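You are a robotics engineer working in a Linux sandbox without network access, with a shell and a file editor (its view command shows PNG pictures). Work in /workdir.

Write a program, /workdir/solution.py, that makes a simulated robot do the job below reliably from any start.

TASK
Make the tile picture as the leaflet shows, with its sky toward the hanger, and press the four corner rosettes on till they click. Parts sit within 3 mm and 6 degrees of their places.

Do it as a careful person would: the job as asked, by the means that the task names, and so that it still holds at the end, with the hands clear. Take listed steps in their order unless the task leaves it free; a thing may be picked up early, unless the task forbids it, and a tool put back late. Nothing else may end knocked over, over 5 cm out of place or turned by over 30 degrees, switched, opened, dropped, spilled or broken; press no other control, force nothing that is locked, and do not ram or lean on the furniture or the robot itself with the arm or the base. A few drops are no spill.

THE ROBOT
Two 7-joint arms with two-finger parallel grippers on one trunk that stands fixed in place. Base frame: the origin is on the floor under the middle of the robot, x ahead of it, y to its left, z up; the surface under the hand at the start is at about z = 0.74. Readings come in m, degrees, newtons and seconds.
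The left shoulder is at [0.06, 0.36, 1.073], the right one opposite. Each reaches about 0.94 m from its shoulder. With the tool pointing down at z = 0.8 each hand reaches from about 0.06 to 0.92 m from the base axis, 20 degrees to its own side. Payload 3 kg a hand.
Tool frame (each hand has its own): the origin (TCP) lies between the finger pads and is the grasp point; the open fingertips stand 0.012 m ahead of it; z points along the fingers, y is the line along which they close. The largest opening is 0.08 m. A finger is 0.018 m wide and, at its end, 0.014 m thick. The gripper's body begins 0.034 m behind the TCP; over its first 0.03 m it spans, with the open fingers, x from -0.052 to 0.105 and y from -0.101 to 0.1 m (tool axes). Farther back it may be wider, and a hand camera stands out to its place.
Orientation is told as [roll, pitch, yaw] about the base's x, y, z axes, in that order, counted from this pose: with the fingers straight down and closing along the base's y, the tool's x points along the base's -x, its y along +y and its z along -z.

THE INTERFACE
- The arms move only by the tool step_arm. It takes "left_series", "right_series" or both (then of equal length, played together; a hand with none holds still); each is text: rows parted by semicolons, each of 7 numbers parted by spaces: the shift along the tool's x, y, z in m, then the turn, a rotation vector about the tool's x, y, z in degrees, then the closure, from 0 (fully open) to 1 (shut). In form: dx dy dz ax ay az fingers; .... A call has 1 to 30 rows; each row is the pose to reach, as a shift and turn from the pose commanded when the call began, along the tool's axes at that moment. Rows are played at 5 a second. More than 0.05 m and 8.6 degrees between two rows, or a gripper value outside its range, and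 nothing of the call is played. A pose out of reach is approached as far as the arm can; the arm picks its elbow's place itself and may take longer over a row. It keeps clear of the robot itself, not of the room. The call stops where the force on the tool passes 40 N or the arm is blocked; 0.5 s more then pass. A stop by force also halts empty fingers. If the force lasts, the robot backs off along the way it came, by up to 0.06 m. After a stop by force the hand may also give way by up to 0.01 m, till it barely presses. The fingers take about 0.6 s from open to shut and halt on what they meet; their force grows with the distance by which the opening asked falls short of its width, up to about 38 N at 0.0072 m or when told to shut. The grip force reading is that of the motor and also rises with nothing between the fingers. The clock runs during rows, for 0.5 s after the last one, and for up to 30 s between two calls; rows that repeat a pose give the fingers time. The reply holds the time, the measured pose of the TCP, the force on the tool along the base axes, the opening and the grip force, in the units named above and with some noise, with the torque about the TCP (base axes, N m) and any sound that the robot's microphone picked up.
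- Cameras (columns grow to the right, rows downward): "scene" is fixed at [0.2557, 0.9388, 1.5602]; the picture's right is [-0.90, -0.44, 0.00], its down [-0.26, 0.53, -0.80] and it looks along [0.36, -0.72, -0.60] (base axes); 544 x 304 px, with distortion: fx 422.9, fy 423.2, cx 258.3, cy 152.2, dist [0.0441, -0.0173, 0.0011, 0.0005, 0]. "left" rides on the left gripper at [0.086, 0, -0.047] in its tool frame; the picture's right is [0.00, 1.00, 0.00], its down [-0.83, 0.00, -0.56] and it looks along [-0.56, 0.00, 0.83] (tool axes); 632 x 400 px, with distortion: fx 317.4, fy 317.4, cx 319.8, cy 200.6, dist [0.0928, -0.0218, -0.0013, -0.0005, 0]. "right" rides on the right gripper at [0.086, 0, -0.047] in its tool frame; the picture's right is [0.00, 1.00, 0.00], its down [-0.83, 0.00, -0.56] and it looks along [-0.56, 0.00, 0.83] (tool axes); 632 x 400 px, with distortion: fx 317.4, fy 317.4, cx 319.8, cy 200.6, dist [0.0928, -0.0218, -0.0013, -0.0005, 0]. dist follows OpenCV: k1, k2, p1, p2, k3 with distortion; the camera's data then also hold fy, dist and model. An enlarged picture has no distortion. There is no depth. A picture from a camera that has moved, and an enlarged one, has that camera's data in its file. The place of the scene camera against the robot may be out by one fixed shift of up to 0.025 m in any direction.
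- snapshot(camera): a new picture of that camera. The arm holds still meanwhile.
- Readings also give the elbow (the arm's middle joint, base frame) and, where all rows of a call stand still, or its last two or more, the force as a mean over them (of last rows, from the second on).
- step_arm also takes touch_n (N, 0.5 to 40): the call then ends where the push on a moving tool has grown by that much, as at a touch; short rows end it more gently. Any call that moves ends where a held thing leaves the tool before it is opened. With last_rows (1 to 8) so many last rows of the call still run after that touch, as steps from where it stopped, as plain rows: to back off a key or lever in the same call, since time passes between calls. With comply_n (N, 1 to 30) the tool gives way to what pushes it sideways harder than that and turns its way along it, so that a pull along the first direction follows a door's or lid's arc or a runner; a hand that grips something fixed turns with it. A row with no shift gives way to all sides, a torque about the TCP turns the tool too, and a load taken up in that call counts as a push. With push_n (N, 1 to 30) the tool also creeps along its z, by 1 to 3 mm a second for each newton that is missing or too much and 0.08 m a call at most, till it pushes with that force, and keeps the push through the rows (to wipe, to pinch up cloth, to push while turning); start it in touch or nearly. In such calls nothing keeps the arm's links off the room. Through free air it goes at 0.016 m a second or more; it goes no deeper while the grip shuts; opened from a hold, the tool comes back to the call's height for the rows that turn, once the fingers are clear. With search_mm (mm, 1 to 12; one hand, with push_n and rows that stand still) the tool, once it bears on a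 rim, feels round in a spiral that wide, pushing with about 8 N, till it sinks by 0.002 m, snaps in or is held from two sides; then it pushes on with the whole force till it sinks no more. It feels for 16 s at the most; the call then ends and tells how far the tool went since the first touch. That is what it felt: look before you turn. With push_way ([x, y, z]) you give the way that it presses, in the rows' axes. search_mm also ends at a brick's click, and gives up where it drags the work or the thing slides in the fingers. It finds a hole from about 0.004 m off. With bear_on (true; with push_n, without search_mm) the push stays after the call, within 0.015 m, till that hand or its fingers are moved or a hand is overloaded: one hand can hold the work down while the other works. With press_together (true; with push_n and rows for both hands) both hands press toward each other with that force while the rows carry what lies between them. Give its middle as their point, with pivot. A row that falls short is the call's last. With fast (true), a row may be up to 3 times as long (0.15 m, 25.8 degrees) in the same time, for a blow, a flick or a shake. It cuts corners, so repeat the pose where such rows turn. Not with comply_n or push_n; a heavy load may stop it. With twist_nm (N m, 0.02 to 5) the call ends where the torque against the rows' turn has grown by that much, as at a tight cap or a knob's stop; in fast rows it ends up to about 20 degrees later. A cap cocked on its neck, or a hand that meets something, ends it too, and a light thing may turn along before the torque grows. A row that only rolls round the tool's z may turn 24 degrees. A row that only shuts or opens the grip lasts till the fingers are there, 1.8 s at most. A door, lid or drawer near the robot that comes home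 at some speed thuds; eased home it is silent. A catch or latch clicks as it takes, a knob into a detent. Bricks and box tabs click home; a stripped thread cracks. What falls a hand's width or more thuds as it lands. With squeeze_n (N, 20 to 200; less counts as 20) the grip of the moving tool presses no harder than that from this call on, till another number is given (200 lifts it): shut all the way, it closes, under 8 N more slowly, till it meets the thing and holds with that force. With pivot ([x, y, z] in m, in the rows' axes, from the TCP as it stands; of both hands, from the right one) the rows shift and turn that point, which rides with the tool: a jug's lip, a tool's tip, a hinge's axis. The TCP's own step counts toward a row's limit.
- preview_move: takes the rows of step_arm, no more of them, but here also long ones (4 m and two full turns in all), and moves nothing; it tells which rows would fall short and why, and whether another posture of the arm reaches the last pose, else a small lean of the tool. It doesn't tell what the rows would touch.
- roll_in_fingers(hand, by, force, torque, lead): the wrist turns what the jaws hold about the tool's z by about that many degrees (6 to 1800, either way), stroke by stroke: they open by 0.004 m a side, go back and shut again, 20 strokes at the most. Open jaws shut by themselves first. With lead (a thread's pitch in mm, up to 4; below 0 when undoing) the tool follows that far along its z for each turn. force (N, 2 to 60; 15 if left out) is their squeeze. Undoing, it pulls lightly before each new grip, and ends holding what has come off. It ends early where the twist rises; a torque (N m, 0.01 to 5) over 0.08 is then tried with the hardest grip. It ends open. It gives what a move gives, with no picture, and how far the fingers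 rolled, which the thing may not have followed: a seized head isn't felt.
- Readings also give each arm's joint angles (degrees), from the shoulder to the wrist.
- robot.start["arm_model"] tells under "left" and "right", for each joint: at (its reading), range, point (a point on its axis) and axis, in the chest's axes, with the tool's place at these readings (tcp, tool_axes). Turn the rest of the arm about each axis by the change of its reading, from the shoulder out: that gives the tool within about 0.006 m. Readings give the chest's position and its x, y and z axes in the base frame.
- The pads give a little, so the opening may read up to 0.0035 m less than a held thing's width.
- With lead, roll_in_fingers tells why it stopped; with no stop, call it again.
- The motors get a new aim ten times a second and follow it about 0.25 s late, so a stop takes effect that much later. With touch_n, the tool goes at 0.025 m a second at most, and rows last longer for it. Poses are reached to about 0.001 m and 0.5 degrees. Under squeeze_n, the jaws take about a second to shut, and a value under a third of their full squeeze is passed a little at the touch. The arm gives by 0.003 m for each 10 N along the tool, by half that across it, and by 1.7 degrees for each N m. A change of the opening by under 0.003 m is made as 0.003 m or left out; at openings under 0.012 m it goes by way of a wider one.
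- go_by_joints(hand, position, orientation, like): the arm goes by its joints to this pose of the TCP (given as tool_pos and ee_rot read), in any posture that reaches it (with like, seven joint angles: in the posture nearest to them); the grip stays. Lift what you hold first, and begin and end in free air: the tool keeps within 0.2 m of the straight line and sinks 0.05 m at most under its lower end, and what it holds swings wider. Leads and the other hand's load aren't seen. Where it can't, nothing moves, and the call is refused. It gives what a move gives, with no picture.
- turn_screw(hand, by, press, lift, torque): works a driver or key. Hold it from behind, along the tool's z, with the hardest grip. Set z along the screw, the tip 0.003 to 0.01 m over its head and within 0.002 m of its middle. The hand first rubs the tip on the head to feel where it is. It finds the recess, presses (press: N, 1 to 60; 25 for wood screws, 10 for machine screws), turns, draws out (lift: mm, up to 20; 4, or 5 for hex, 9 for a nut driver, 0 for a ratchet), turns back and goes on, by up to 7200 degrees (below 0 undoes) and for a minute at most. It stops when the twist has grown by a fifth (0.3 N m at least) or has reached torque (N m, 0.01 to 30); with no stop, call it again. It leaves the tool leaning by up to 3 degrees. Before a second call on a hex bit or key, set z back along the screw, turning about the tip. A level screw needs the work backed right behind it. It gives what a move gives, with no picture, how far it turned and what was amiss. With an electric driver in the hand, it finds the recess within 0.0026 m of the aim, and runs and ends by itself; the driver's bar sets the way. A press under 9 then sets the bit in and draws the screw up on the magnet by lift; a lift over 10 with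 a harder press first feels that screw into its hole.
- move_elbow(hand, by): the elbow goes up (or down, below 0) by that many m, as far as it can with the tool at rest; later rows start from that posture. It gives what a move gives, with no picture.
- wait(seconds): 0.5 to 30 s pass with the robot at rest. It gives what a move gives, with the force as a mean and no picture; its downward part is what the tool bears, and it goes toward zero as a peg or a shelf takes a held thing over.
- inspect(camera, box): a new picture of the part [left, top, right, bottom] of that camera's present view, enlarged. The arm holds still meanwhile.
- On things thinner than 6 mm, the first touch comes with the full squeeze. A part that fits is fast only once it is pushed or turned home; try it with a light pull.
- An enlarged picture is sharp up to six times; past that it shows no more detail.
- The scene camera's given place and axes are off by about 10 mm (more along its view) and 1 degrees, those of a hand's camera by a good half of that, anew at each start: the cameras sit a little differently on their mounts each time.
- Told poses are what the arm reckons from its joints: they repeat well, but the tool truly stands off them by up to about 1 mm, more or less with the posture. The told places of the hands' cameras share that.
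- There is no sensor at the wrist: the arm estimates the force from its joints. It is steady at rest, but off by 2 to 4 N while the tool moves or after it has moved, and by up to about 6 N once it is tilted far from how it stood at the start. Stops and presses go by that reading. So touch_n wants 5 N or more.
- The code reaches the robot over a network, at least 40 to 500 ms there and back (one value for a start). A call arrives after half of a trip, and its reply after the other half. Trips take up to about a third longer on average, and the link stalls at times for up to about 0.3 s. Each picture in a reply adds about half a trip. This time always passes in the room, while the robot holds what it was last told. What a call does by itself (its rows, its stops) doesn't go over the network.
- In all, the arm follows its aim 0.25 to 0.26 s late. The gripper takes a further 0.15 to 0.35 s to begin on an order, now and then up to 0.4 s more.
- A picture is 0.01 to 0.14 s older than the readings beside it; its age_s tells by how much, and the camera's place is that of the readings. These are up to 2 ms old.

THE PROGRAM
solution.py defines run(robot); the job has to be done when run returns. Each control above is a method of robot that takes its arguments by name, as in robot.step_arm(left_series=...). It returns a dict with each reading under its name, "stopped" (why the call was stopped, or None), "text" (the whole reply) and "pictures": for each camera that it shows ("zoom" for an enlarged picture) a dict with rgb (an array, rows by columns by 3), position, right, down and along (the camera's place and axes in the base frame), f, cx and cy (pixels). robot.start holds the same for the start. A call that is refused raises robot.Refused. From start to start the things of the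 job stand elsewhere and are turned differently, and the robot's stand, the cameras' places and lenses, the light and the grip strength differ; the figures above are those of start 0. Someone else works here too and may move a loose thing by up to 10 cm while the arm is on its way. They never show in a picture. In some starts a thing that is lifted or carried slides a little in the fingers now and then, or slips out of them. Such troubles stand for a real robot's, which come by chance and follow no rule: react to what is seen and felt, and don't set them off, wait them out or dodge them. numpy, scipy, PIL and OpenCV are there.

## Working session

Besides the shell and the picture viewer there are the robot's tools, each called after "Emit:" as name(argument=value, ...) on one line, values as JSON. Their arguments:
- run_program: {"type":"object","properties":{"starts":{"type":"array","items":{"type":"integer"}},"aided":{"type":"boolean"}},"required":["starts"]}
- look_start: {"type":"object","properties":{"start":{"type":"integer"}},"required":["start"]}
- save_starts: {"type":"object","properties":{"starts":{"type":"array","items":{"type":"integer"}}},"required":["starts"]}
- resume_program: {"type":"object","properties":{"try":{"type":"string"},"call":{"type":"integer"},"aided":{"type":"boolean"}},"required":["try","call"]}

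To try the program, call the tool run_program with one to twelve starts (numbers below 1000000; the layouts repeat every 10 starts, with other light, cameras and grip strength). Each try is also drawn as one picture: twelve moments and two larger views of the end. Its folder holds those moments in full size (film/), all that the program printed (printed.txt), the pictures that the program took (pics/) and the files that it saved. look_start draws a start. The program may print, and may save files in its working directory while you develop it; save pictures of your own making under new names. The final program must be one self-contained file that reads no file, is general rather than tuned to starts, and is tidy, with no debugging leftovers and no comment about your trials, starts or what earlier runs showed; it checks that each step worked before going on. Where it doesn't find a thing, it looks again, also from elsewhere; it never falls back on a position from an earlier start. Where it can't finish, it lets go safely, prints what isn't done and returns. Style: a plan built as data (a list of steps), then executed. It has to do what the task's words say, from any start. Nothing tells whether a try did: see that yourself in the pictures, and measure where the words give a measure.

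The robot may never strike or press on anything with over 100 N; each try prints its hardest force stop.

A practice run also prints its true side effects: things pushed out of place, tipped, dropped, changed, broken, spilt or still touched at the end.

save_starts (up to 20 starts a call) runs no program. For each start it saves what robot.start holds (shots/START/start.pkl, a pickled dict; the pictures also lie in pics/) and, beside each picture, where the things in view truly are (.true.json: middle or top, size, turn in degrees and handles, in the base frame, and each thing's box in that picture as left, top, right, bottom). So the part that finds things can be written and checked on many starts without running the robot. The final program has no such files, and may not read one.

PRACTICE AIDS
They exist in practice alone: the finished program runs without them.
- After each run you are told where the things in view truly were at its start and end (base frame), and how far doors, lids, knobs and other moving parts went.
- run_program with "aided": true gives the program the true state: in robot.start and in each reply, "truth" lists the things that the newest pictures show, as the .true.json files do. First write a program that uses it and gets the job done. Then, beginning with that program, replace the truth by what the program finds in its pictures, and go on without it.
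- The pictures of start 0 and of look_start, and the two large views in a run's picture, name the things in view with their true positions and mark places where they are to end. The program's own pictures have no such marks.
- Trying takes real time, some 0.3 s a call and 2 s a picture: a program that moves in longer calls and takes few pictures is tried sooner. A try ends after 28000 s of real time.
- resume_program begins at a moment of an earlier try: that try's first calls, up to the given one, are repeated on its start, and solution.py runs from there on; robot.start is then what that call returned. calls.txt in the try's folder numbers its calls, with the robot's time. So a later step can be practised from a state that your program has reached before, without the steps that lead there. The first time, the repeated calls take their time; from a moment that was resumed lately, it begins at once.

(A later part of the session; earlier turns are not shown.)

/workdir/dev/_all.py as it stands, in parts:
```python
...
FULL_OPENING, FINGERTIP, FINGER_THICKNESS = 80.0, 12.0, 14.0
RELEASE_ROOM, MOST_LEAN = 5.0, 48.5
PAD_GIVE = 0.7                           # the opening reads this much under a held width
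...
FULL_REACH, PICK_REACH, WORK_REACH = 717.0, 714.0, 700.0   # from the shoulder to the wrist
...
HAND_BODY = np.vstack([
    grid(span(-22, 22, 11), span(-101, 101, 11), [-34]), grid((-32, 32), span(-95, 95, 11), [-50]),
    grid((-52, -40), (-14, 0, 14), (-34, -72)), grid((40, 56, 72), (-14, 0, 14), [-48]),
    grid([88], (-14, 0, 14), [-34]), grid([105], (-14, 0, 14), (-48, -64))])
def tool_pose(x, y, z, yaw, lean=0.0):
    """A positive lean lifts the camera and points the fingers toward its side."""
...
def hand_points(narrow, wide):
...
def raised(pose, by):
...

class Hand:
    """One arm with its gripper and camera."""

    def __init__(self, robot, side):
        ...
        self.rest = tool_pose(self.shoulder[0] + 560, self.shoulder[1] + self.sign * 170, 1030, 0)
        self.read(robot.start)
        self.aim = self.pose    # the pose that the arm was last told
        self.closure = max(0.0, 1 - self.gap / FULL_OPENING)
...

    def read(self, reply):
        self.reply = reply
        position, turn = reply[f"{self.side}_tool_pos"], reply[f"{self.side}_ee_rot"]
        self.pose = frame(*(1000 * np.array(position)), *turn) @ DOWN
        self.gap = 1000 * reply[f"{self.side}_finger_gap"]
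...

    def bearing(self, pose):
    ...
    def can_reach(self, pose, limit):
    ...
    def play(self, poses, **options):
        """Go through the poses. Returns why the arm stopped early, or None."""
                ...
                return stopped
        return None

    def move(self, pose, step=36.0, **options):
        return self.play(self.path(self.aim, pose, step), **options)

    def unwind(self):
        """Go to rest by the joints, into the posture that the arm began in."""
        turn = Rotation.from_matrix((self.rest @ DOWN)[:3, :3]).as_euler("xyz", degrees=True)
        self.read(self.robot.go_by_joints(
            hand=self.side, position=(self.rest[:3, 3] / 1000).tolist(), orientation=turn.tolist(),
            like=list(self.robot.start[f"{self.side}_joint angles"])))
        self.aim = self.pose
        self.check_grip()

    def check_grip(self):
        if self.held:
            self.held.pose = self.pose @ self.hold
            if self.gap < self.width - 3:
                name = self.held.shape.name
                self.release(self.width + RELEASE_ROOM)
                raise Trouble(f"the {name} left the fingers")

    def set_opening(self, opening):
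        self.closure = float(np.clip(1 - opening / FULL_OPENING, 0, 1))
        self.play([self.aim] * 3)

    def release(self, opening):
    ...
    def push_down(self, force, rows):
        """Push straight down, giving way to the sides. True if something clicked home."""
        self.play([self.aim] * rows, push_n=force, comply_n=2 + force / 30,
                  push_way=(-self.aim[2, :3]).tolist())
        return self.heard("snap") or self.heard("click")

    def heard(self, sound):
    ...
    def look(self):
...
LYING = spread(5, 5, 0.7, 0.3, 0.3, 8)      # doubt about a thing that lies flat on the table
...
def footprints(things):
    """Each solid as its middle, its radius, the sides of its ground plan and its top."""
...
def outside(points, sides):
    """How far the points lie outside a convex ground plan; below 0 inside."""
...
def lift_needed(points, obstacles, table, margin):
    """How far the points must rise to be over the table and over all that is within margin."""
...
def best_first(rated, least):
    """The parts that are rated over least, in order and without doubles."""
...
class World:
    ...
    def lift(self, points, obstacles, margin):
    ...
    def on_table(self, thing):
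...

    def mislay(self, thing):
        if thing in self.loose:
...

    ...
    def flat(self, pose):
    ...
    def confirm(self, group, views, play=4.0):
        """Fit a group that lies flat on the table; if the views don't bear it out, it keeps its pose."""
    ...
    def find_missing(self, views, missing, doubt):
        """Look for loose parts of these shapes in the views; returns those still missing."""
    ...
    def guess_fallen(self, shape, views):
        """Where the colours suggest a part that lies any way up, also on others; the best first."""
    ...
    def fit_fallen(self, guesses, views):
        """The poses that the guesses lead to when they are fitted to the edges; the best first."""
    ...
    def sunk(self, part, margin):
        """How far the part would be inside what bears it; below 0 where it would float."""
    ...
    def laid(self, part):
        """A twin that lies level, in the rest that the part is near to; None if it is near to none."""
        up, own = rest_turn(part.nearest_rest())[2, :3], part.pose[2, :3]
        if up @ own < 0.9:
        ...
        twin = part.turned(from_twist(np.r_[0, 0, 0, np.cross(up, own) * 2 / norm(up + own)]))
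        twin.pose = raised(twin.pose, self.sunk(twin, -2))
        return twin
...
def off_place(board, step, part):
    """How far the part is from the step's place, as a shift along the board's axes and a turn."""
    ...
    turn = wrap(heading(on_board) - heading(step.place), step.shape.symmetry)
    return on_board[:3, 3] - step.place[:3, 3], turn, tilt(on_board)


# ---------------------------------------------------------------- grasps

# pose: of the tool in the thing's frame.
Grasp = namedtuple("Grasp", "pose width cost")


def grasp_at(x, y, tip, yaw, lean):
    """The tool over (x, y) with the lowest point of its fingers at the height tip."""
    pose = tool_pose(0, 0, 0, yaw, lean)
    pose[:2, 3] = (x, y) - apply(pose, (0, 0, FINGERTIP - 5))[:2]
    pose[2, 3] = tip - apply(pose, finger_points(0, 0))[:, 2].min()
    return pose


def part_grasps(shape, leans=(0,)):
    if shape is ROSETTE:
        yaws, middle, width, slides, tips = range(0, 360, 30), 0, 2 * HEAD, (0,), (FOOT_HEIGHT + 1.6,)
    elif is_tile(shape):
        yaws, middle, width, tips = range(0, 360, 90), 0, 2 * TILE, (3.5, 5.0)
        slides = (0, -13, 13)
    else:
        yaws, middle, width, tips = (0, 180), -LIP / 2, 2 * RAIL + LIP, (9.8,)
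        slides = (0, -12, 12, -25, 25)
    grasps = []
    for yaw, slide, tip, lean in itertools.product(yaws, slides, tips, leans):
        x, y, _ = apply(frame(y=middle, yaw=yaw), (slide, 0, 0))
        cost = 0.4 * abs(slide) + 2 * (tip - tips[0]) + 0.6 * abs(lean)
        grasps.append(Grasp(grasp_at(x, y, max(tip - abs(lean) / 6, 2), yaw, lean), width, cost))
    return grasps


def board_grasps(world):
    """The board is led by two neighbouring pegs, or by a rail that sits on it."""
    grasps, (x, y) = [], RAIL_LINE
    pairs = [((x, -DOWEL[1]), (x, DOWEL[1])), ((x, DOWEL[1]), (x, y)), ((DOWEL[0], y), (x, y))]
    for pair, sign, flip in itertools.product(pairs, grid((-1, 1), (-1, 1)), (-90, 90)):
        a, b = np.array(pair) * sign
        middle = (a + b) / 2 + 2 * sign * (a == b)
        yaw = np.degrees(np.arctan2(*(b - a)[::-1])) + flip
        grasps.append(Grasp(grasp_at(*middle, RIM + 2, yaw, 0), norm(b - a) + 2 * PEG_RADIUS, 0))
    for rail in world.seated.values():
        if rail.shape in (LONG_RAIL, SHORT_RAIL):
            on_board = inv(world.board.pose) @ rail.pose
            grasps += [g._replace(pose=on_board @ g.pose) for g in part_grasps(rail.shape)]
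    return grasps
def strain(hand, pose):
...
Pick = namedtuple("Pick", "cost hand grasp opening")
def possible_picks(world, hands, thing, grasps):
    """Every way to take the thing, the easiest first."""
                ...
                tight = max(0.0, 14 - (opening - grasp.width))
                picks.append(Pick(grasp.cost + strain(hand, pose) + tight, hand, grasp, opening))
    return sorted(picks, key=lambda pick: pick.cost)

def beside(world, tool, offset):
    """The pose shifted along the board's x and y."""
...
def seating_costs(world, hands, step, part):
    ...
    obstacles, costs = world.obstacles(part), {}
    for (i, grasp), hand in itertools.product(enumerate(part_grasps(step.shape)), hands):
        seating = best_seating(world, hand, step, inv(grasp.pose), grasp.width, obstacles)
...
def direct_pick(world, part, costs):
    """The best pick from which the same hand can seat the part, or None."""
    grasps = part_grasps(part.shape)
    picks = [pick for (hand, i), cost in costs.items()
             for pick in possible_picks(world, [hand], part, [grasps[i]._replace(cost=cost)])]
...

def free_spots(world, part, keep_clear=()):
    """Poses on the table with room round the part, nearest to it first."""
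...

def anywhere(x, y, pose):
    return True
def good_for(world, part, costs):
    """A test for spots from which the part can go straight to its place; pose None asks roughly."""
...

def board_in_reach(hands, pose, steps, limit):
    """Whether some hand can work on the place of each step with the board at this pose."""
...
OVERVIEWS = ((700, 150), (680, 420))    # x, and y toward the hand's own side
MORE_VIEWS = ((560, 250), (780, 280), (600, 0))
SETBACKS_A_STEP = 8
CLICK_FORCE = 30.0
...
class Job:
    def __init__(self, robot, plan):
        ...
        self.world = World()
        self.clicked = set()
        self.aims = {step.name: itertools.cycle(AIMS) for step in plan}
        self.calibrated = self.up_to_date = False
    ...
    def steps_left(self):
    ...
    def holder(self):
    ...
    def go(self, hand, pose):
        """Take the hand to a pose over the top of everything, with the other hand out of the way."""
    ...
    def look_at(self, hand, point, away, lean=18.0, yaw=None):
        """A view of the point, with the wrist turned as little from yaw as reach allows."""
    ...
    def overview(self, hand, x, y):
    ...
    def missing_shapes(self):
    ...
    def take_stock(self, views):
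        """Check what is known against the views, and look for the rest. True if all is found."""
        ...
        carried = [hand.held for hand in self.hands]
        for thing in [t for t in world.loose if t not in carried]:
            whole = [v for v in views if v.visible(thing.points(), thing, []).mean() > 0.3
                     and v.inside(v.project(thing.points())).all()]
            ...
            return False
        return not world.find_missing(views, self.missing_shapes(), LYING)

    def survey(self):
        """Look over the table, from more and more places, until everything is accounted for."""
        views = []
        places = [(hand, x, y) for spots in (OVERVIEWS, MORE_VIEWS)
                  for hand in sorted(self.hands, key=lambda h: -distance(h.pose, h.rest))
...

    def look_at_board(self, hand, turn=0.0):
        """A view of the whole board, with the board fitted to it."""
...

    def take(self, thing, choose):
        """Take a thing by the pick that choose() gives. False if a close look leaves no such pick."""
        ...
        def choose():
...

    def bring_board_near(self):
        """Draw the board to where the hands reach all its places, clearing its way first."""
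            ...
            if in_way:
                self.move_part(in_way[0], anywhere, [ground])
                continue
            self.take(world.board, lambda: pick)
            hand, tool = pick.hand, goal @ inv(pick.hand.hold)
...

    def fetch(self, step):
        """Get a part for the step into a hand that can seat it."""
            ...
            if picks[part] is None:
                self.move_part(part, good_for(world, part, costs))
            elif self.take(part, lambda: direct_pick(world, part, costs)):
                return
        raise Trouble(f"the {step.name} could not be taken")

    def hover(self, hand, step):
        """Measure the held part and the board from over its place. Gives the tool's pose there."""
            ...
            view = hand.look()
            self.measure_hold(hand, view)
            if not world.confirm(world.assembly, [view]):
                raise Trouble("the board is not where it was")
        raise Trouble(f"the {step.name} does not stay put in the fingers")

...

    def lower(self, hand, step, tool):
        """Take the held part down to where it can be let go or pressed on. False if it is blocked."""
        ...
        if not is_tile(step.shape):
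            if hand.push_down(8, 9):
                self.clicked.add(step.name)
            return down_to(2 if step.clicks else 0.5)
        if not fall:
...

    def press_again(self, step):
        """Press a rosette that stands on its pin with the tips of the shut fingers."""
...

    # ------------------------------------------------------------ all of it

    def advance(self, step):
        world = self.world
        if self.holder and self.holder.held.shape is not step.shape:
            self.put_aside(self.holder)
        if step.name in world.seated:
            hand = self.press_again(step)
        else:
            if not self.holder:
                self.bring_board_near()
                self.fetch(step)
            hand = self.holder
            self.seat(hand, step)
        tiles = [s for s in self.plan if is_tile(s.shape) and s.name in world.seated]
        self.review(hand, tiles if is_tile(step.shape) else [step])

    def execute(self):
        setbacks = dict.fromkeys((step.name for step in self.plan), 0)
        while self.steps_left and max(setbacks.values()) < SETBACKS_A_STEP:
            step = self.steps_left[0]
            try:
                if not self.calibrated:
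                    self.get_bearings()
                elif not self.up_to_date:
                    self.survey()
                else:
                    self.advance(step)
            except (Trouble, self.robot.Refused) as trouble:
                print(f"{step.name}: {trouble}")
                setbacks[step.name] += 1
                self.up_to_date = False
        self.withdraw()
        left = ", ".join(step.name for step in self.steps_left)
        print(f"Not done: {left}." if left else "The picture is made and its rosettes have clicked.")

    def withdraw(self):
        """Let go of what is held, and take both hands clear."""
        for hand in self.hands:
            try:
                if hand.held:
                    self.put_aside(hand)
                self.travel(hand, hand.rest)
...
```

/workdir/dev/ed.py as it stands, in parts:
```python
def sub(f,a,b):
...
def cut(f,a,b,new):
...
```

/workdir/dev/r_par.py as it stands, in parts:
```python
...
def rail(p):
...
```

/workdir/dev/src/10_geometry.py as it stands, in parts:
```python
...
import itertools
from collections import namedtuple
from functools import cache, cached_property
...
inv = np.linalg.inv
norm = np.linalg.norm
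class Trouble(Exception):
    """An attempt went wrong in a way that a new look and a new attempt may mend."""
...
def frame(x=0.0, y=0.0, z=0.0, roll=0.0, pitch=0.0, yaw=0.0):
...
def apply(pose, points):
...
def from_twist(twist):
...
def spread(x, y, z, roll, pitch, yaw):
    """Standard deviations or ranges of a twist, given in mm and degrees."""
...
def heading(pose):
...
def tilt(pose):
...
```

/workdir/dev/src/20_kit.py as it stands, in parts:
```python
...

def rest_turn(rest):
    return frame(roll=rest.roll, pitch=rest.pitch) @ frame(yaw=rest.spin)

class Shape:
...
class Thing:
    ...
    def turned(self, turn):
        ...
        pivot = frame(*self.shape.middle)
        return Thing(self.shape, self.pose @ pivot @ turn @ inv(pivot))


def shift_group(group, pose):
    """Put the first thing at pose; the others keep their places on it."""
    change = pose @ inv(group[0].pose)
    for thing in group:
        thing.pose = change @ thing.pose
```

```bash
cd /workdir/dev; cat mock.py; cat t_fall.py; cat ed.py; cat build.sh; cat show.py; cat mkresume.py; ls /workdir/runs | tail -30
```

```text
from show import *
import _all as A
from truth import things
class Rob:
    class Refused(Exception): pass
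    def __init__(s,start): s.start=start
def make(seed,jitter=0,moves=0,verbose=False,tab=None):
    st=pickle.load(open(f'../shots/{seed%30}/start.pkl','rb')); rng=np.random.default_rng(seed)
    job=Job(Rob(st),build_plan()); w=job.world; ev=[]; job.ev=ev
    vs=[View(st['pictures'][h],camera_pose(st['pictures'][h])) for h in('left','right')]
    T=[]
    for k in (0,10,20):
        for t in things(seed%10+k):
            if t['name'] in SH:
                q=true_thing(t)
                if not any(o.shape is q.shape and distance(o.pose,q.pose)<12 for o in T): T.append(q)
    assert len(T)==15,(len(T),[(t.shape.name,P(t.pose)) for t in T])
    for t in T: t.pose=t.pose@frame(*rng.normal(size=2)*jitter,0,yaw=rng.normal()*jitter)
    w.board=[t for t in T if t.shape is BOARD][0]; w.loose=[t for t in T if t.shape is not BOARD]
    w.map_table(vs); job.calibrated=job.up_to_date=True
    for _ in range(moves):
        for _ in range(100):
            t=T[rng.integers(15)]; a=rng.uniform(0,6.28); r=rng.uniform(40,100); old=t.pose
            t.pose=frame(r*np.cos(a),r*np.sin(a))@t.pose@frame(yaw=rng.uniform(-15,15)); pts=apply(t.pose,t.shape.edges[:,:3])
            far=min(distance(t.pose,frame(*h.shoulder)) for h in job.hands)
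            if w.lift(pts,w.obstacles(t),12)<2 and outside(pts,w.table_sides).max()<-10 and far<880 and t.pose[0,3]<915: break
            t.pose=old
    return job
def play(h,poses,**o):
    j=CUR[0]; w=j.world; ob=w.obstacles(h.held) if not getattr(j,'dragging',0) else []
    for p in poses:
        if h.reach(p)>FULL_REACH+1: j.ev.append(f'REACH {h.reach(p):.0f}')
    p=poses[-1]
    if len(poses)>3 and 'touch_n' not in o and not getattr(j,'fine',0):
        for q in poses[1:-1]:
            pts=hand_points(h.gap,h.gap)
            if h.held: pts=np.vstack([pts,apply(h.hold,h.held.shape.edges[::2,:3])])
            if norm(q[:2,3]-h.aim[:2,3])>8 and norm(q[:2,3]-p[:2,3])>8 and h.held is not None and w.lift(apply(q,pts),ob,0)>1.5: j.ev.append('HIT'); break
    h.aim=h.pose=p; j.calls=getattr(j,'calls',0)+1
    if h.closure<1 and not h.held: h.gap=80*(1-h.closure)
    if h.held: h.held.pose=h.pose@h.hold
CUR=[None]
Hand.play=play; Hand.look=lambda h:None; Hand.heard=lambda h,s:s=='click'; Job.lower=lambda *a:True
World.confirm=lambda *a,**k:True; Job.measure_hold=lambda *a:None; Job.sits=lambda *a:True
def _survey(j): raise SystemExit
_take=Job.take
def take(j,t,choose):
    def c():
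        p=choose()
        if p: p.hand.nextgap=p.grasp.width-.7; j.last=p
        return p
    r=_take(j,t,c)
    if r:
        p=j.last; j.ev.append(f"{t.shape.name.replace(' tile','').replace(' rail','')[:5]}:{p.hand.side[0]}"+(f"/L{tilt(p.grasp.pose@DOWN):.0f}" if tilt(p.grasp.pose@DOWN)>1 else '')+(f"/o{p.opening-p.grasp.width:.0f}" if p.opening-p.grasp.width<12 else ''))
    return r
Job.take=take
def set_opening(h,o):
    h.closure=float(np.clip(1-o/80,0,1)); h.gap=h.nextgap if o==0 else o
Hand.set_opening=set_opening
def go(seed,**k):
    j=make(seed,**k); CUR[0]=j; t0=time.time(); b0=j.world.board.pose; res='OK'
    try:
        while j.steps_left: j.advance(j.steps_left[0])
    except Trouble as e: res='FAIL '+j.steps_left[0].name+': '+str(e)
    return j,res,time.time()-t0,distance(b0,j.world.board.pose)
if __name__=='__main__':
    for s in eval(sys.argv[1]):
        j,res,t,d=go(s,**eval(sys.argv[2] if len(sys.argv)>2 else '{}'))
        print(s,res,f'{t:.0f}s board {d:.0f}mm',len(j.ev),' '.join(j.ev) if len(sys.argv)<=3 or res!='OK' else '',flush=True)
from drops import *
ims=[]; D=drops(RUNS); only=eval(sys.argv[2]) if len(sys.argv)>2 else None
for run in eval(sys.argv[1]):
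    run=RUNS[run]; extra=[]
    for i,o in enumerate(D):
        if o['run']!=run or not o['t']: continue
        vs=[state(run,n)[0] for n in o['ns']]; w=state(run,o['ns'][0])[1]; s=pickle.load(open(f"{rundir(run)}/s{o['ns'][0]:03d}.pkl",'rb')); w.table_sides=s['sides']
        now=tl(s); tb=[t for t in now if t['name']=='backing board']
        if tb and distance(true_thing(tb[0]).pose,w.board.pose)>5: w.board=true_thing(tb[0]); w.confirm([w.board],vs)
        w.loose+=extra
        t=o['t']; c=np.array(t['centre'])*1000; t0=time.time(); sh=BYNAME[o['name']]
        g=[x for x in w.guess_fallen(sh,vs)]; lead=norm(g[0][1].middle-c) if g else 999; g=[x for x in g if norm(x[1].middle-c)<55]
        R=w.fit_fallen(g,vs) if g else []; ok=bool(R); p=R[0][1] if ok else None
        if ok: mid=apply(p.pose,(sh.corners.min(0)+sh.corners.max(0))/2)
        bad=not ok or norm(mid-c)>3.5 or abs(tilt(p.pose)-t['tilt'])>6
        if ok and norm(mid-c)<8: extra.append(p)
        print(i,'BAD' if bad else 'ok ',o['name'],'true',t['tilt'],round(t['foot_top_z'][0]*1000-740),'views',sum(v.inside(v.project(c),15) for v in vs),'lead %d'%lead,*((f'err {norm(mid-c):.1f} tilt {tilt(p.pose):.0f} merit {R[0][0]:.2f}','next',[(round(float(m-R[0][0]),2),round(tilt(q.pose))) for m,q in R[1:] if abs(tilt(q.pose)-tilt(p.pose))>6][:2]) if ok else ()),f'{time.time()-t0:.0f}s',flush=True)
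        if bad:
            for v in vs[:2]:
                im=draw(v,[p] if ok else [],w.things); u=v.project(c)*2; r=220 if 'long' in o['name'] else 150 if 'short' in o['name'] else 110
                im=cv2.resize(cv2.getRectSubPix(im,(2*r,2*r),tuple(u.tolist())),(260,260)); cv2.putText(im,str(i),(2,14),0,0.5,(0,255,255)); ims.append(im)
pickle.dump(ims,open(f'bad{sys.argv[1][1]}.pkl','wb')); print('done')
def sub(f,a,b):
    f=next(x for x in __import__('glob').glob('/workdir/dev/src/*') if f in x)
    s=open(f).read(); assert s.count(a)==1,(f,a[:60],s.count(a)); open(f,'w').write(s.replace(a,b))
def cut(f,a,b,new):
    f=next(x for x in __import__('glob').glob('/workdir/dev/src/*') if f in x)
    s=open(f).read(); assert s.count(a)==1,(f,a,s.count(a)); i=s.index(a); j=s.index(b,i) if b else len(s); open(f,'w').write(s[:i]+new+s[j:])
#!/bin/bash
cd /workdir/dev; cat src/*.py > ../solution.py; [ "$1" = final ] || cat tail.py >> ../solution.py; python3 -m py_compile ../solution.py && wc -l ../solution.py
from lib import *
from mont import mont
BYNAME={s.name:s for s in SH.values()}
def rundir(run):
    r,_,st=str(run).partition('_'); return glob.glob(f'/workdir/runs/{int(r):03d}_start{st or "*"}')[0]
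def snaps(run): return sorted(int(os.path.basename(x)[1:-4]) for x in glob.glob(f'{rundir(run)}/s[0-9]*.pkl'))
def state(run,n):
    d=rundir(run)
    k=sorted(int(os.path.basename(x)[1:-4]) for x in glob.glob(f'{d}/s[0-9]*.pkl')).index(n)
    f=sorted([x for x in glob.glob(f'{d}/pics/*.png') if int(os.path.basename(x).split('_')[0])>0],key=lambda x:int(os.path.basename(x).split('_')[0]))[k]; side='left' if 'left' in f.split('/')[-1] else 'right'
    p=loadpic(f); s=pickle.load(open(f'{d}/s{n:03d}.pkl','rb')); h=s['hands'][side]
    told=camera_pose(p); tool=told@inv(h['mount'])
    riders=[Thing(finger_shape(h['gap']),tool)]
    held=None
    if h['held']: held=Thing(BYNAME[h['held']],tool@h['hold']); riders.append(held)
    v=View(p,told@h['err'],riders)
    w=World(); w.table=s['table']
    if s['board'] is not None: w.board=Thing(BOARD,s['board'])
    w.seated={k:Thing(BYNAME[a],b) for k,(a,b) in s['seated'].items()}
    w.loose=[Thing(BYNAME[a],b) for a,b in s['loose']]
    if held:
        t=min([t for t in w.loose if t.shape is held.shape],key=lambda t:norm(t.pose[:3,3]-held.pose[:3,3]),default=None)
        if t: w.loose.remove(t)
    return v,w,held,tool,h
def P(T): return np.r_[T[:3,3],Rotation.from_matrix(T[:3,:3]).as_euler('xyz',degrees=True)].round(1).tolist()
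if __name__=='__main__':
    run=sys.argv[1]; ims=[]
    for n in sys.argv[2:]:
        raw=n.endswith('r'); n=int(n.rstrip('r'))
        v,w,held,tool,h=state(run,n)
        im=draw(v,[] if raw else w.things+([held] if held else [])); cv2.putText(im,str(n),(4,24),0,0.9,(0,255,255),2); ims.append(im)
    mont(ims,'/workdir/dev/m.png',2 if len(ims)>1 else 1,*( (948,600) if len(ims)>1 else (1264,800)))
# usage: mkresume.py RUN_START CALL [test.py]  -> solution.py that restores the job state saved at that snapshot call
from show import *
import base64
run,n=sys.argv[1],int(sys.argv[2]); d=rundir(run); start=int(d.split('start')[-1])
s=pickle.load(open(f'{d}/s{n:03d}.pkl','rb'))
st=pickle.load(open(f'../shots/{start%30}/start.pkl','rb'))
if 'sides' not in s:
    w=state(run,n)[1]; w.map_table([View(st['pictures'][h],camera_pose(st['pictures'][h])) for h in('left','right')])
    s['sides']=w.table_sides; s['leaflet']=[(t.pose,t.shape.solids) for t in w.leaflet]; s['clicked']=set()
st=dict(s.get('start') or st); st['pictures']={k:{a:b for a,b in p.items() if a!='rgb'} for k,p in st['pictures'].items()}
s['start']=st; s['n']=n
os.system('./build.sh')
open('../solution.py','a').write(f'''
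import base64
_RES=_pk.loads(base64.b64decode({base64.b64encode(pickle.dumps(s))!r}))
def restore(robot):
    r=_R(robot); now=r.start; r.start=_RES['start']; j=Job(r,build_plan()); w=j.world; s=_RES; _S['n']=s['n']
    by={{x.name:x for x in [BOARD,ROSETTE,LONG_RAIL,SHORT_RAIL,*TILES.values()]}}
    w.table=s['table']; w.table_sides=s['sides']; w.board=Thing(BOARD,s['board'])
    for p,so in s['leaflet']:
        sh=Shape('leaflet',0); [sh.solid(x) for x in so]; w.leaflet=[Thing(sh,p)]
    w.seated={{k:Thing(by[a],b) for k,(a,b) in s['seated'].items()}}; w.loose=[Thing(by[a],b) for a,b in s['loose']]; j.clicked=set(s['clicked'])
    for h in j.hands:
        q=s['hands'][h.side]; h.read(now); h.aim=h.pose; h.mount_error=q['err']; h.told_mount=q['mount']; h.closure=max(0,1-h.gap/80)
        if q['held']:
            h.hold,h.width,h.closure=q['hold'],q['width'],1.0; _S['hold0']=h.hold
            h.held=min([t for t in w.loose if t.shape.name==q['held']],key=lambda t:distance(t.pose,h.pose))
    j.calibrated=j.up_to_date=True
    return j
def test(j): j.execute()
def run(robot):
    try: test(restore(robot))
    except Exception: L(_tb.format_exc()); print(_tb.format_exc()[-600:])
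'''+(open(sys.argv[3]).read() if len(sys.argv)>3 else ''))
010_start0
010_start2
011_start2
012_start2
013_start2
014_start1
014_start3
014_start4
014_start6
014_start8
014_start9
015_start10
015_start12
015_start13
015_start15
015_start17
015_start19
016_start11
016_start14
016_start16
016_start18
016_start20
016_start21
016_start22
016_start23
016_start25
016_start27
016_start5
016_start7
017_start0
```

```bash
cd /workdir/dev; cp -r src src_v4; cat > e1.py <<'EOF'
from ed import *
sub('20_kit','''def rest_turn(rest):''','''@cache
def rest_turn(rest):''')
sub('20_kit','''        return Thing(self.shape, self.pose @ pivot @ turn @ inv(pivot))
''','''        return Thing(self.shape, self.pose @ pivot @ turn @ inv(pivot))

    def levelled(self, rest):
        """A twin that is turned into this rest by the shortest way."""
        up, own = rest_turn(rest)[2, :3], self.pose[2, :3]
        axis = np.cross(up, own)
        return self.turned(from_twist(np.r_[0, 0, 0, axis * np.arctan2(norm(axis), up @ own) / (norm(axis) + 1e-9)]))
''')
cut('50_world','''        up, own = rest_turn(part.nearest_rest())[2, :3], part.pose[2, :3]''','''        twin.pose = raised(twin.pose, self.sunk(twin, -2))''','''        twin = part.levelled(part.nearest_rest())
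        if not close_to(twin.pose, part.pose, np.inf, 26):
            return None
''')
sub('40_hands','''class Hand:
''','''def backed(tool, by):
    """The tool raised within the plane of its pads."""
    up = np.eye(3)[2] - tool[2, 1] * tool[:3, 1]
    return frame(*(by * up / up[2])) @ tool


class Hand:
''')
sub('40_hands','''        self.read(robot.start)
''','''        self.clicks = 0         # how many it has heard
        self.read(robot.start)
''')
sub('40_hands','''        self.reply = reply
''','''        self.reply = reply
        self.clicks += self.heard("snap") or self.heard("click")
''')
sub('40_hands','''        """Push straight down, giving way to the sides. True if something clicked home."""
        self.play([self.aim] * rows, push_n=force, comply_n=2 + force / 30,
                  push_way=(-self.aim[2, :3]).tolist())
        return self.heard("snap") or self.heard("click")
''','''        """Push straight down, giving way to the sides."""
        self.play([self.aim] * rows, push_n=force, comply_n=2 + force / 30,
                  push_way=(-self.aim[2, :3]).tolist())
''')
# ---- plan
sub('60_plan','''    return on_board[:3, 3] - step.place[:3, 3], turn, tilt(on_board)
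''','''    return on_board[:3, 3] - step.place[:3, 3], turn, tilt(on_board)


def in_place(board, step, part):
    shift, turn, lean = off_place(board, step, part)
    low, high = step.play
    return (part.shape is step.shape and (low <= shift[:2]).all() and (shift[:2] <= high).all()
            and abs(shift[2]) <= 2 and abs(turn) <= 5 and lean <= 3)
''')
cut('60_plan','# pose: of the tool in the thing','def board_grasps','''# pose: of the tool in the thing's frame.
Grasp = namedtuple("Grasp", "pose width cost")
# Two faces of a part: the point between them and the way across. rises: how far over that point
# the pads may hold, the best first.
Grip = namedtuple("Grip", "middle across width rises cost")
PAD = FINGERTIP - 5     # from the TCP to where the pads hold
LEANS = (*range(-48, 49, 6), -45, 45)


def grasp_at(x, y, tip, yaw):
    """The upright tool over (x, y) with its fingertips at the height tip."""
    return tool_pose(x, y, tip + FINGERTIP, yaw)


def seating_grasps(shape):
    """The grasps that leave the fingers room at the part's place."""
    if shape is ROSETTE:
        yaws, middle, width, slides, tips = range(0, 360, 30), 0, 2 * HEAD, (0,), (FOOT_HEIGHT + 1.6,)
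    elif is_tile(shape):
        yaws, middle, width, tips = range(0, 360, 90), 0, 2 * TILE, (3.5, 5.0)
        slides = (0, -13, 13)
    else:
        yaws, middle, width, tips = (0, 180), -LIP / 2, 2 * RAIL + LIP, (9.8,)
        slides = (0, -12, 12, -25, 25)
    grasps = []
    for yaw, slide, tip in itertools.product(yaws, slides, tips):
        x, y, _ = apply(frame(y=middle, yaw=yaw), (slide, 0, 0))
        end_out_of_sight = shape is LONG_RAIL and slide > 0
        cost = 0.4 * abs(slide) + 2 * (tip - tips[0]) + 6 * end_out_of_sight
        grasps.append(Grasp(grasp_at(x, y, tip, yaw), width, cost))
    return grasps


def grips(part):
    x, y, z = np.eye(3)
    if part.shape is ROSETTE:
        level = np.degrees(np.arctan2(part.pose[2, 0], -part.pose[2, 1]))
        return [Grip(z * KNOB_TOP / 2, z, KNOB_TOP, (0, 3), 10)] + [
            Grip(z * (FOOT_HEIGHT + HEAD_TOP) / 2, frame(yaw=yaw)[:3, 0], 2 * HEAD, (0, 2.5), 0)
            for yaw in (*range(0, 180, 30), level)]
    if is_tile(part.shape):
        return [Grip(slide * along + z * TILE_HEIGHT / 2, across, 2 * TILE, (3.5, 5, 7), 0.4 * abs(slide))
                for along, across in ((x, y), (y, x)) for slide in (0, -13, 13)]
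    end = part.shape.corners[:, 0].max() - 12
    return [grip for slide in (0, -12, 12, -25, 25, -end, end) for grip in (
        Grip((slide, -LIP / 2, 12.5), y, 2 * RAIL + LIP, (0, 4, 6.5), 0.4 * abs(slide)),
        Grip((slide, 0, RAIL_HEIGHT / 2), z, RAIL_HEIGHT, (0, 4), 0.4 * abs(slide)))]


def loose_grasps(part):
    """The grasps for a part as it lies, any way up, with the hand leaning any way."""
    grasps, own = [], footprints([part])
    for grip, side in itertools.product(grips(part), (-1, 1)):
        across = side * part.pose[:3, :3] @ grip.across
        roll, yaw = np.degrees([np.arcsin(np.clip(across[2], -1, 1)), np.arctan2(-across[0], across[1])])
        between = frame(*apply(part.pose, grip.middle), roll, 0, yaw)
        for rise, lean in itertools.product(grip.rises, LEANS) if abs(roll) < 26 else ():
            tool = between @ tool_pose(0, 0, rise, 0, lean) @ frame(z=-PAD)
            if lift_needed(apply(tool, HAND_BODY), own, -np.inf, 4) < -3:
                cost = grip.cost + 0.6 * (abs(lean) + abs(roll)) + 2 * (rise - grip.rises[0])
                grasps.append(Grasp(inv(part.pose) @ tool, grip.width, cost))
    return grasps


''')
sub('60_plan','grasp_at(*middle, RIM + 2, yaw, 0)','grasp_at(*middle, RIM + 2, yaw)')
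sub('60_plan','if rail.shape in (LONG_RAIL, SHORT_RAIL):','if is_rail(rail.shape):')
sub('60_plan','for g in part_grasps(rail.shape)]','for g in seating_grasps(rail.shape)]')
sub('60_plan','enumerate(part_grasps(step.shape))','enumerate(seating_grasps(step.shape))')
sub('60_plan','''    grasps = part_grasps(part.shape)
''','''    if tilt(part.pose) > 20:
        return None
    grasps = seating_grasps(part.shape)
''')
sub('60_plan','''                picks.append(Pick(grasp.cost + strain(hand, pose) + tight, hand, grasp, opening))
''','''                failures = sum(close_to(pose, tool, 10, 20) for _, tool in world.failed)
                cost = grasp.cost + strain(hand, pose) + tight + 25 * failures
                picks.append(Pick(cost, hand, grasp, opening))
''')
cut('60_plan','def free_spots','def free_spots','''# ---------------------------------------------------------------- detours

# A way to set a part down: the rest that it comes to, and its pose over the origin when it is let go.
Way = namedtuple("Way", "cost rest pose")


def ways_down(shape, hold, width):
    """The ways to set down a part that is held so, the best first."""
    ways = []
    for rest in shape.rests:
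        up = hold[:3, :3] @ rest_turn(rest)[2, :3]
        level = np.degrees(np.arctan2(up[0], -up[2]))
        for lean in {level - np.clip(level, -early, early) for early in np.linspace(0, rest.catch, 4)}:
            off = np.degrees(np.arccos(min(1.0, np.hypot(up[0], up[2]) * np.cos(np.radians(lean - level)))))
            if abs(lean) <= MOST_LEAN and off <= rest.catch + 2:
                turn = tool_pose(0, 0, 0, 0, lean) @ hold
                pose = shape.resting(frame(yaw=-heading(turn)) @ turn)
                fall = max(0.0, 1 - apply(pose @ inv(hold), hand_points(width, width + 10))[:, 2].min())
                if fall <= 0.3 * rest.catch:
                    cost = 200 * rest.moves + 2 * off + 3 * fall + 0.3 * abs(lean)
                    ways.append(Way(cost, rest, raised(pose, fall)))
    return sorted(ways, key=lambda way: way.cost)


@cache
def righting_grasps(shape, rest):
    """The grasps by which a part that lies so can be brought nearer to upright."""
    return [grasp for grasp in loose_grasps(Thing(shape, shape.resting(rest_turn(rest))))
            if any(way.rest.moves < rest.moves for way in ways_down(shape, inv(grasp.pose), grasp.width))]


''')
cut('60_plan','def anywhere','def board_in_reach','''class Detour:
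    """Takes a part to another spot on the table, and leaves it upright or nearer to that.

    Given the costs of seating it, the spot is one from which it can go straight to its place.
    """

    def __init__(self, world, hands, part, costs=None, keep_clear=()):
        self.world, self.hands, self.part, self.costs = world, hands, part, costs
        self.spots = free_spots(world, part, keep_clear)

    def serves(self, rest, pose):
        """Whether the part, lying so, can be taken with ease for its next move."""
        world, part, before = self.world, self.part, self.part.pose
        if rest.moves and outside(pose[:2, 3], world.table_sides) > -80:
            return False
        if not rest.moves and not self.costs:
            return True
        part.pose = pose
        picks = (possible_picks(world, self.hands, part, righting_grasps(part.shape, rest)) if rest.moves
                 else [direct_pick(world, part, self.costs)])
        part.pose = before
        return any(pick and pick.opening > pick.grasp.width + 9 for pick in picks)

    def spot(self, hand, hold, width, way):
        """The part's pose at the nearest spot that serves and where the hand can set it down so."""
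        world, shape = self.world, self.part.shape
        obstacles, points = world.obstacles(self.part), hand_points(width, width + 10)
        lying = shape.resting(Thing(shape, way.pose).levelled(way.rest).pose)
        takers = {taker for taker, _ in self.costs} if self.costs and not way.rest.moves else {hand}
        for x, y, yaw in self.spots:
            near = {h for h in self.hands if np.hypot(*((x, y) - h.shoulder[:2])) < 770}
            for turn in range(0, 360, shape.symmetry) if hand in near and takers & near else ():
                spot = frame(x, y, world.table, yaw=yaw + turn)
                tool = spot @ way.pose @ inv(hold)
                if (hand.can_reach(tool, WORK_REACH) and world.lift(apply(tool, points), obstacles, 5) < 0
                        and self.serves(way.rest, spot @ lying)):
                    return spot @ way.pose
        return None

    def goal(self, hand):
        """Where to let go of the part as the hand now holds it."""
        for way in ways_down(self.part.shape, hand.hold, hand.width):
            pose = self.spot(hand, hand.hold, hand.width, way)
            if pose is not None:
                return pose
        raise Trouble(f"there is no room to set the {self.part.shape.name} down")

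    def pick(self):
        """The best pick from which there is a way down, or None."""
        options = [(pick, way) for pick in possible_picks(self.world, self.hands, self.part, loose_grasps(self.part))
                   for way in ways_down(self.part.shape, inv(pick.grasp.pose), pick.grasp.width)[:1]]
        options.sort(key=lambda option: (option[1].rest.moves, option[0].cost + option[1].cost))
        for _, alike in itertools.groupby(options, key=lambda option: option[1].rest.moves):
            for pick, way in itertools.islice(alike, 30):
                if self.spot(pick.hand, inv(pick.grasp.pose), pick.grasp.width, way) is not None:
                    return pick
        return None


# ---------------------------------------------------------------- drawing the board near

''')
# ---- job
sub('70_job','SETBACKS_A_STEP = 8','ATTEMPTS_A_STEP = 14')
sub('70_job','''        for thing in [t for t in world.loose if t not in carried]:
''','''        for thing in [t for t in world.loose if world.on_table(t) and t not in carried]:
''')
sub('70_job','''        return not world.find_missing(views, self.missing_shapes(), LYING)
''','''        for hint in sorted(world.lost, key=lambda part: -part.shape.radius):
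            self.search(hint.shape, views, hint)
            world.lost.remove(hint)
        return not world.find_missing(views, self.missing_shapes(), LYING)

    def nearest_hand(self, point):
        return min(self.hands, key=lambda hand: norm(hand.shoulder - point) + 100 * bool(hand.held))

    def look_round(self, point):
        """Close views of the point from all sides that a hand gets to."""
        hand = self.nearest_hand(point)
        facing = hand.bearing(frame(*point))
        return [self.look_at(hand, point, 230, 5, facing - hand.sign * turn) for turn in (-90, 0, 90, 180)]

    def search(self, shape, views, hint=None):
        """Find a part that may have fallen, by close looks at the likeliest places."""
        world, seen, found = self.world, [], []
        leads = world.guess_fallen(shape, views)
        if hint:
            leads = [(fit - 0.001 * distance(part.pose, hint.pose), part) for fit, part in leads] + [(0.6, hint)]
        while len(seen) < 4:
            fresh = [part for _, part in best_first(found + leads, 0)
                     if all(norm((part.middle - point)[:2]) > 35 for point in seen)]
            if not fresh:
                break
            seen.append(np.r_[fresh[0].middle[:2], min(fresh[0].middle[2], world.table + shape.radius)])
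            close = self.look_round(seen[-1])
            guesses = [(fit, part) for fit, part in world.guess_fallen(shape, close)
                       if norm((part.middle - seen[-1])[:2]) < 55]
            found = best_first(found + (world.fit_fallen(guesses, close) if guesses else []), 1.2)
            if found and found[0][0] > 1.5 and norm((found[0][1].middle - seen[-1])[:2]) <= 35:
                break
        if found:
            world.loose.append(found[0][1])
''')
cut('70_job','''        views = []
        places =''','''    def look_at_board''','''        world, views = self.world, []
        for part in world.strays:
            if not (self.holder and part is self.holder.held):
                world.mislay(part)
        places = [(hand, x, y) for spots in (OVERVIEWS, MORE_VIEWS)
                  for hand in sorted(self.hands, key=lambda h: -distance(h.pose, h.rest))
                  for x, y in spots]
        for count, place in enumerate(places, 1):
            views.append(self.overview(*place))
            if count >= 2 * len(OVERVIEWS) and self.take_stock(views):
                break
        if not world.board:
            raise Trouble("the board was not found")
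        for shape in sorted(set(self.missing_shapes()), key=lambda s: (-s.radius, s.name)):
            self.search(shape, views)
        uncovered = [step for step in self.plan if step.name in world.seated and not step.clicks
                     and world.lift(world.seated[step.name].points(), footprints(world.strays), 0) <= 0]
        if uncovered:
            self.review(self.nearest_hand(world.board.pose[:3, 3]), uncovered)
        self.up_to_date = True

''')
cut('70_job','''    def take(self, thing, choose):''','''    def bring_board_near''','''    def approach(self, thing, choose):
        """Go over a thing and look at it, until the pick that choose() gives is settled."""
        world, seen_by = self.world, None
        for _ in range(5):
            pick = choose()
            if pick is None:
                return None
            hand, over = pick.hand, backed(thing.pose @ pick.grasp.pose, 55)
            hand.closure = 1 - pick.opening / FULL_OPENING
            if seen_by is hand and close_to(hand.pose, over, 12, 17):
                return pick
            self.go(hand, over)
            if not world.on_table(thing):
                return pick
            if not world.confirm(world.assembly if thing is world.board else [thing], [hand.look()]):
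                world.mislay(thing)
                raise Trouble(f"the {thing.shape.name} is not where it was")
            seen_by = hand
        raise Trouble(f"the {thing.shape.name} does not look the same twice")

    def take(self, thing, choose):
        """Take a thing by the pick that choose() gives. Returns the hand, or None if there is no pick."""
        pick = self.approach(thing, choose)
        if pick is None:
            return None
        hand, tool = pick.hand, thing.pose @ pick.grasp.pose
        hand.move(backed(tool, thing.points()[:, 2].max() + 5 - apply(tool, (0, 0, FINGERTIP))[2]))
        blocked = hand.move(tool, 3, touch_n=10) and hand.pose[2, 3] > tool[2, 3] + 1.5
        if not blocked:
            hand.set_opening(0)
        if blocked or abs(hand.gap - pick.grasp.width + PAD_GIVE) > 2.5:
            self.world.failed.append((thing.pose, tool))
            self.world.mislay(thing)
            hand.set_opening(pick.opening)
            hand.move(backed(tool, 55))
            raise Trouble(f"the fingers did not get hold of the {thing.shape.name}")
        seen, planned = inv(hand.pose) @ thing.pose, inv(pick.grasp.pose)
        hand.hold = frame(seen[0, 3] - planned[0, 3], 0, seen[2, 3] - planned[2, 3]) @ planned
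        hand.held, hand.width = thing, hand.gap
        return hand

    def measure_hold(self, hand, view):
        """See how the part sits in the fingers: as it was taken, or slid and turned between them."""
        part = hand.held
        view.riders = view.riders[:1]
        carrier, best = Thing(part.shape, part.pose), (0.0, None)
        roll = 4 if part.shape is ROSETTE else 0.6
        for ranges, pitch in ((spread(3, 1.5, 3, 0, 0, 0), 0.1), (spread(4, 0, 4, 0, 7, 0), 3),
                              (spread(12, 0, 9, 0, 18, 0), 4)):
            carrier.pose = part.pose
            search_edges([carrier], [view], [], ranges, hand.hold)
            support, _ = fit_edges([carrier], [view], [], spread(4, 0.6, 1.5, 0.3, pitch, roll), hand.hold)
            if support > best[0] + 0.1:
                best = support, carrier.pose
        if best[0] > 0.45:
            hand.hold = inv(hand.pose) @ best[1]
        part.pose = hand.pose @ hand.hold
        view.riders.append(Thing(part.shape, part.pose))
        return best[0] > 0.45

    def set_down(self, hand, detour=None):
        """Set the held part down on the table; unless it surely lies upright, it is to be looked for."""
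        world, part = self.world, hand.held
        detour = detour or Detour(world, self.hands, part)
        for _ in range(3):
            hold, goal = hand.hold, detour.goal(hand)
            self.go(hand, raised(goal, 25) @ inv(hold))
            measured = self.measure_hold(hand, hand.look())
            if close_to(hold, hand.hold, 5, 4):
                break
        tool = goal @ inv(hand.hold)
        hand.move(raised(tool, 20))
        hand.move(raised(tool, -0.8), 2, touch_n=8)
        landed = hand.pose[2, 3] < tool[2, 3] + 4
        hand.release(hand.width + 10)
        hand.move(raised(hand.aim, 45))
        if not (measured and landed and tilt(goal) < 5):
            world.mislay(part)
            raise Trouble(f"the {part.shape.name} is set down, and has to be looked at")
        part.pose = world.flat(part.pose)

    def move_part(self, part, costs=None, keep_clear=()):
        """Take a part on a detour. False if there is no way to take it."""
        detour = Detour(self.world, self.hands, part, costs, keep_clear)
        hand = self.take(part, detour.pick)
        if hand:
            self.set_down(hand, detour)
        return bool(hand)

''')
sub('70_job','''                self.move_part(in_way[0], anywhere, [ground])
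                continue
''','''                if not any(self.move_part(part, keep_clear=[ground]) for part in in_way):
                    raise Trouble("the board's way cannot be cleared")
                continue
''')
sub('70_job','''                self.move_part(part, good_for(world, part, costs))
''','''                self.move_part(part, costs) or self.make_room(part)
''')
sub('70_job','''    def fetch(self, step):''','''    def make_room(self, part):
        """Move a loose neighbour away from a part that the fingers cannot get at."""
        world = self.world
        ground = footprints([part])
        for other in sorted(world.loose, key=lambda t: distance(t.pose, part.pose)):
            near = world.lift(apply(other.pose, other.shape.edges[:, :3]), ground, 40) > 3
            if other is not part and near and self.move_part(other):
                return
        raise Trouble(f"there is no way to take the {part.shape.name}")

    def fetch(self, step):''')
sub('70_job','''            self.measure_hold(hand, view)
            if not world.confirm''','''            if not self.measure_hold(hand, view):
                return None
            if not world.confirm''')
cut('70_job','''        raise Trouble(f"the {step.name} does not stay put''','''    def lower(self''','''        return None

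    def seat(self, hand, step):
        """Put the held part in its place and let go. False if it does not go in as it is held."""
        world, part = self.world, hand.held
        for _ in range(4):
            tool, clicks = self.hover(hand, step), hand.clicks
            if tool is None:
                return False
            if self.lower(hand, step, beside(world, tool, next(self.aims[step.name]))):
                break
            hand.move(raised(hand.aim, tool[2, 3] + 27 - hand.aim[2, 3]))
        else:
            return False
        if step.clicks:
            hand.push_down(CLICK_FORCE, 14)
            if hand.clicks > clicks:
                self.clicked.add(step.name)
        hand.release(hand.width + PAD_GIVE + RELEASE_ROOM)
        part.pose = tool @ hand.hold
        world.seat(step.name, part)
        hand.move(raised(hand.aim, 30), 15)
        return True

''')
sub('70_job','''            if hand.push_down(8, 9):
                self.clicked.add(step.name)
''','''            hand.push_down(8, 9)
''')
cut('70_job','''    def press_again(self, step):''','''    # ------------------------------------------------------------ all of it''','''    def put_fingertips_on(self, pose):
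        """Set the tips of the shut fingers on this point, with the hand that gets there best."""
        options = [(hand, pose @ grasp_at(0, 0, 0, yaw)) for hand in self.hands for yaw in range(0, 360, 45)]
        options = [option for option in options if option[0].can_reach(option[1], FULL_REACH)]
        if not options:
            raise Trouble("no hand gets there")
        hand, tool = min(options, key=lambda option: strain(*option))
        hand.closure = 1.0
        self.go(hand, raised(tool, 14))
        hand.move(tool, 2, touch_n=8)
        return hand

    def press_again(self, step):
        """Press a rosette that stands on its pin. One that stays silent every time is home already."""
        clicks = sum(hand.clicks for hand in self.hands)
        hand = self.put_fingertips_on(self.world.board.pose @ step.place @ frame(z=KNOB_TOP))
        hand.move(raised(hand.aim, -14), 1, touch_n=CLICK_FORCE + 6)
        hand.move(raised(hand.aim, 40))
        self.presses[step.name] += 1
        if sum(h.clicks for h in self.hands) > clicks or self.presses[step.name] >= 3:
            self.clicked.add(step.name)
        return hand

    def sits(self, step, view):
        """Fit a seated part to the view; True if it is in its place."""
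        world, part = self.world, self.world.seated[step.name]
        start = part.pose
        search_edges([part], [view], world.things, spread(5, 5, 0, 0, 0, 5))
        support, _ = fit_edges([part], [view], world.things, spread(4, 4, 1, 1, 1, 6))
        if support < 0.45 or not in_place(world.board, step, part):
            part.pose = start
            return False
        on_board = inv(world.board.pose) @ part.pose
        part.pose = world.board.pose @ frame(*on_board[:2, 3], step.place[2, 3], yaw=heading(on_board))
        return True

    def review(self, hand, steps):
        """Look whether these steps' parts are in place; those that are not have to be looked for."""
        world = self.world
        for turn in (0, 90, 90):
            view = self.look_at_board(hand, turn)
            steps = [step for step in steps if not self.sits(step, view)]
            if not steps:
                return
        world.lost += [world.seated.pop(step.name) for step in steps if step.name not in self.clicked]
        raise Trouble(f"the {steps[0].name} does not sit right")

''')
cut('70_job','''    def advance(self, step):''','''def run(robot)''','''    def advance(self, step):
        world = self.world
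        if self.holder and self.holder.held.shape is not step.shape:
            self.set_down(self.holder)
        hand = self.holder
        if not hand:
            for part in sorted(world.strays, key=lambda t: -t.middle[2]):
                if step.name not in world.seated and in_place(world.board, step, part):
                    world.seat(step.name, part)
                    return
                if part.shape is not step.shape or len(world.strays) > 1:
                    self.move_part(part)
            self.bring_board_near()
        if step.name in world.seated:
            hand = self.press_again(step)
        else:
            hand = hand or self.fetch(step)
            if not self.seat(hand, step):
                self.set_down(hand)
                raise Trouble(f"the {step.name} has to be taken anew")
        tiles = [s for s in self.plan if is_tile(s.shape) and s.name in world.seated]
        self.review(hand, tiles if is_tile(step.shape) else [step])

    def attempt(self, action, *arguments):
        try:
            action(*arguments)
        except (Trouble, self.robot.Refused) as trouble:
            print(f"Setback: {trouble}.")
            self.up_to_date = False

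    def execute(self):
        attempts = Counter()
        while self.steps_left and attempts[self.steps_left[0].name] < ATTEMPTS_A_STEP:
            attempts[self.steps_left[0].name] += 1
            if not self.calibrated:
                self.attempt(self.get_bearings)
            if self.calibrated and not self.up_to_date:
                self.attempt(self.survey)
            if self.up_to_date:
                self.attempt(self.advance, self.steps_left[0])
        for hand in self.hands:
            if hand.held:
                self.attempt(self.set_down, hand)
            self.attempt(self.travel, hand, hand.rest)
        left = ", ".join(step.name for step in self.steps_left)
        print(f"Not done: {left}." if left else "The picture is made and its rosettes are pressed on.")


''')
sub('70_job','''            elif self.take(part, lambda: direct_pick(world, part, costs)):
                return
''','''            elif self.take(part, lambda: direct_pick(world, part, costs)):
                return self.holder
''')
sub('70_job','''        self.clicked = set()
''','''        self.clicked, self.presses = set(), Counter()
''')
sub('10_geometry','from collections import namedtuple','from collections import Counter, namedtuple')
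sub('50_world','''    def mislay(self, thing):''','''    def seat(self, name, part):
        self.loose.remove(part)
        self.seated[name] = part

    def mislay(self, thing):''')
EOF
python3 e1.py && ./build.sh; grep -n "part_grasps\|put_aside\|anywhere\|good_for\|spot_for" src/*.py tail.py; grep -h -o "heard[^']*\|sound[^']*" /workdir/runs/016_start*/log.txt | sort | uniq -c
```

```text
2165 ../solution.py
src/50_world.py:241:        """Colour maps for a search anywhere, with the known parts of like colours blank."""
     35 heard: snap
```

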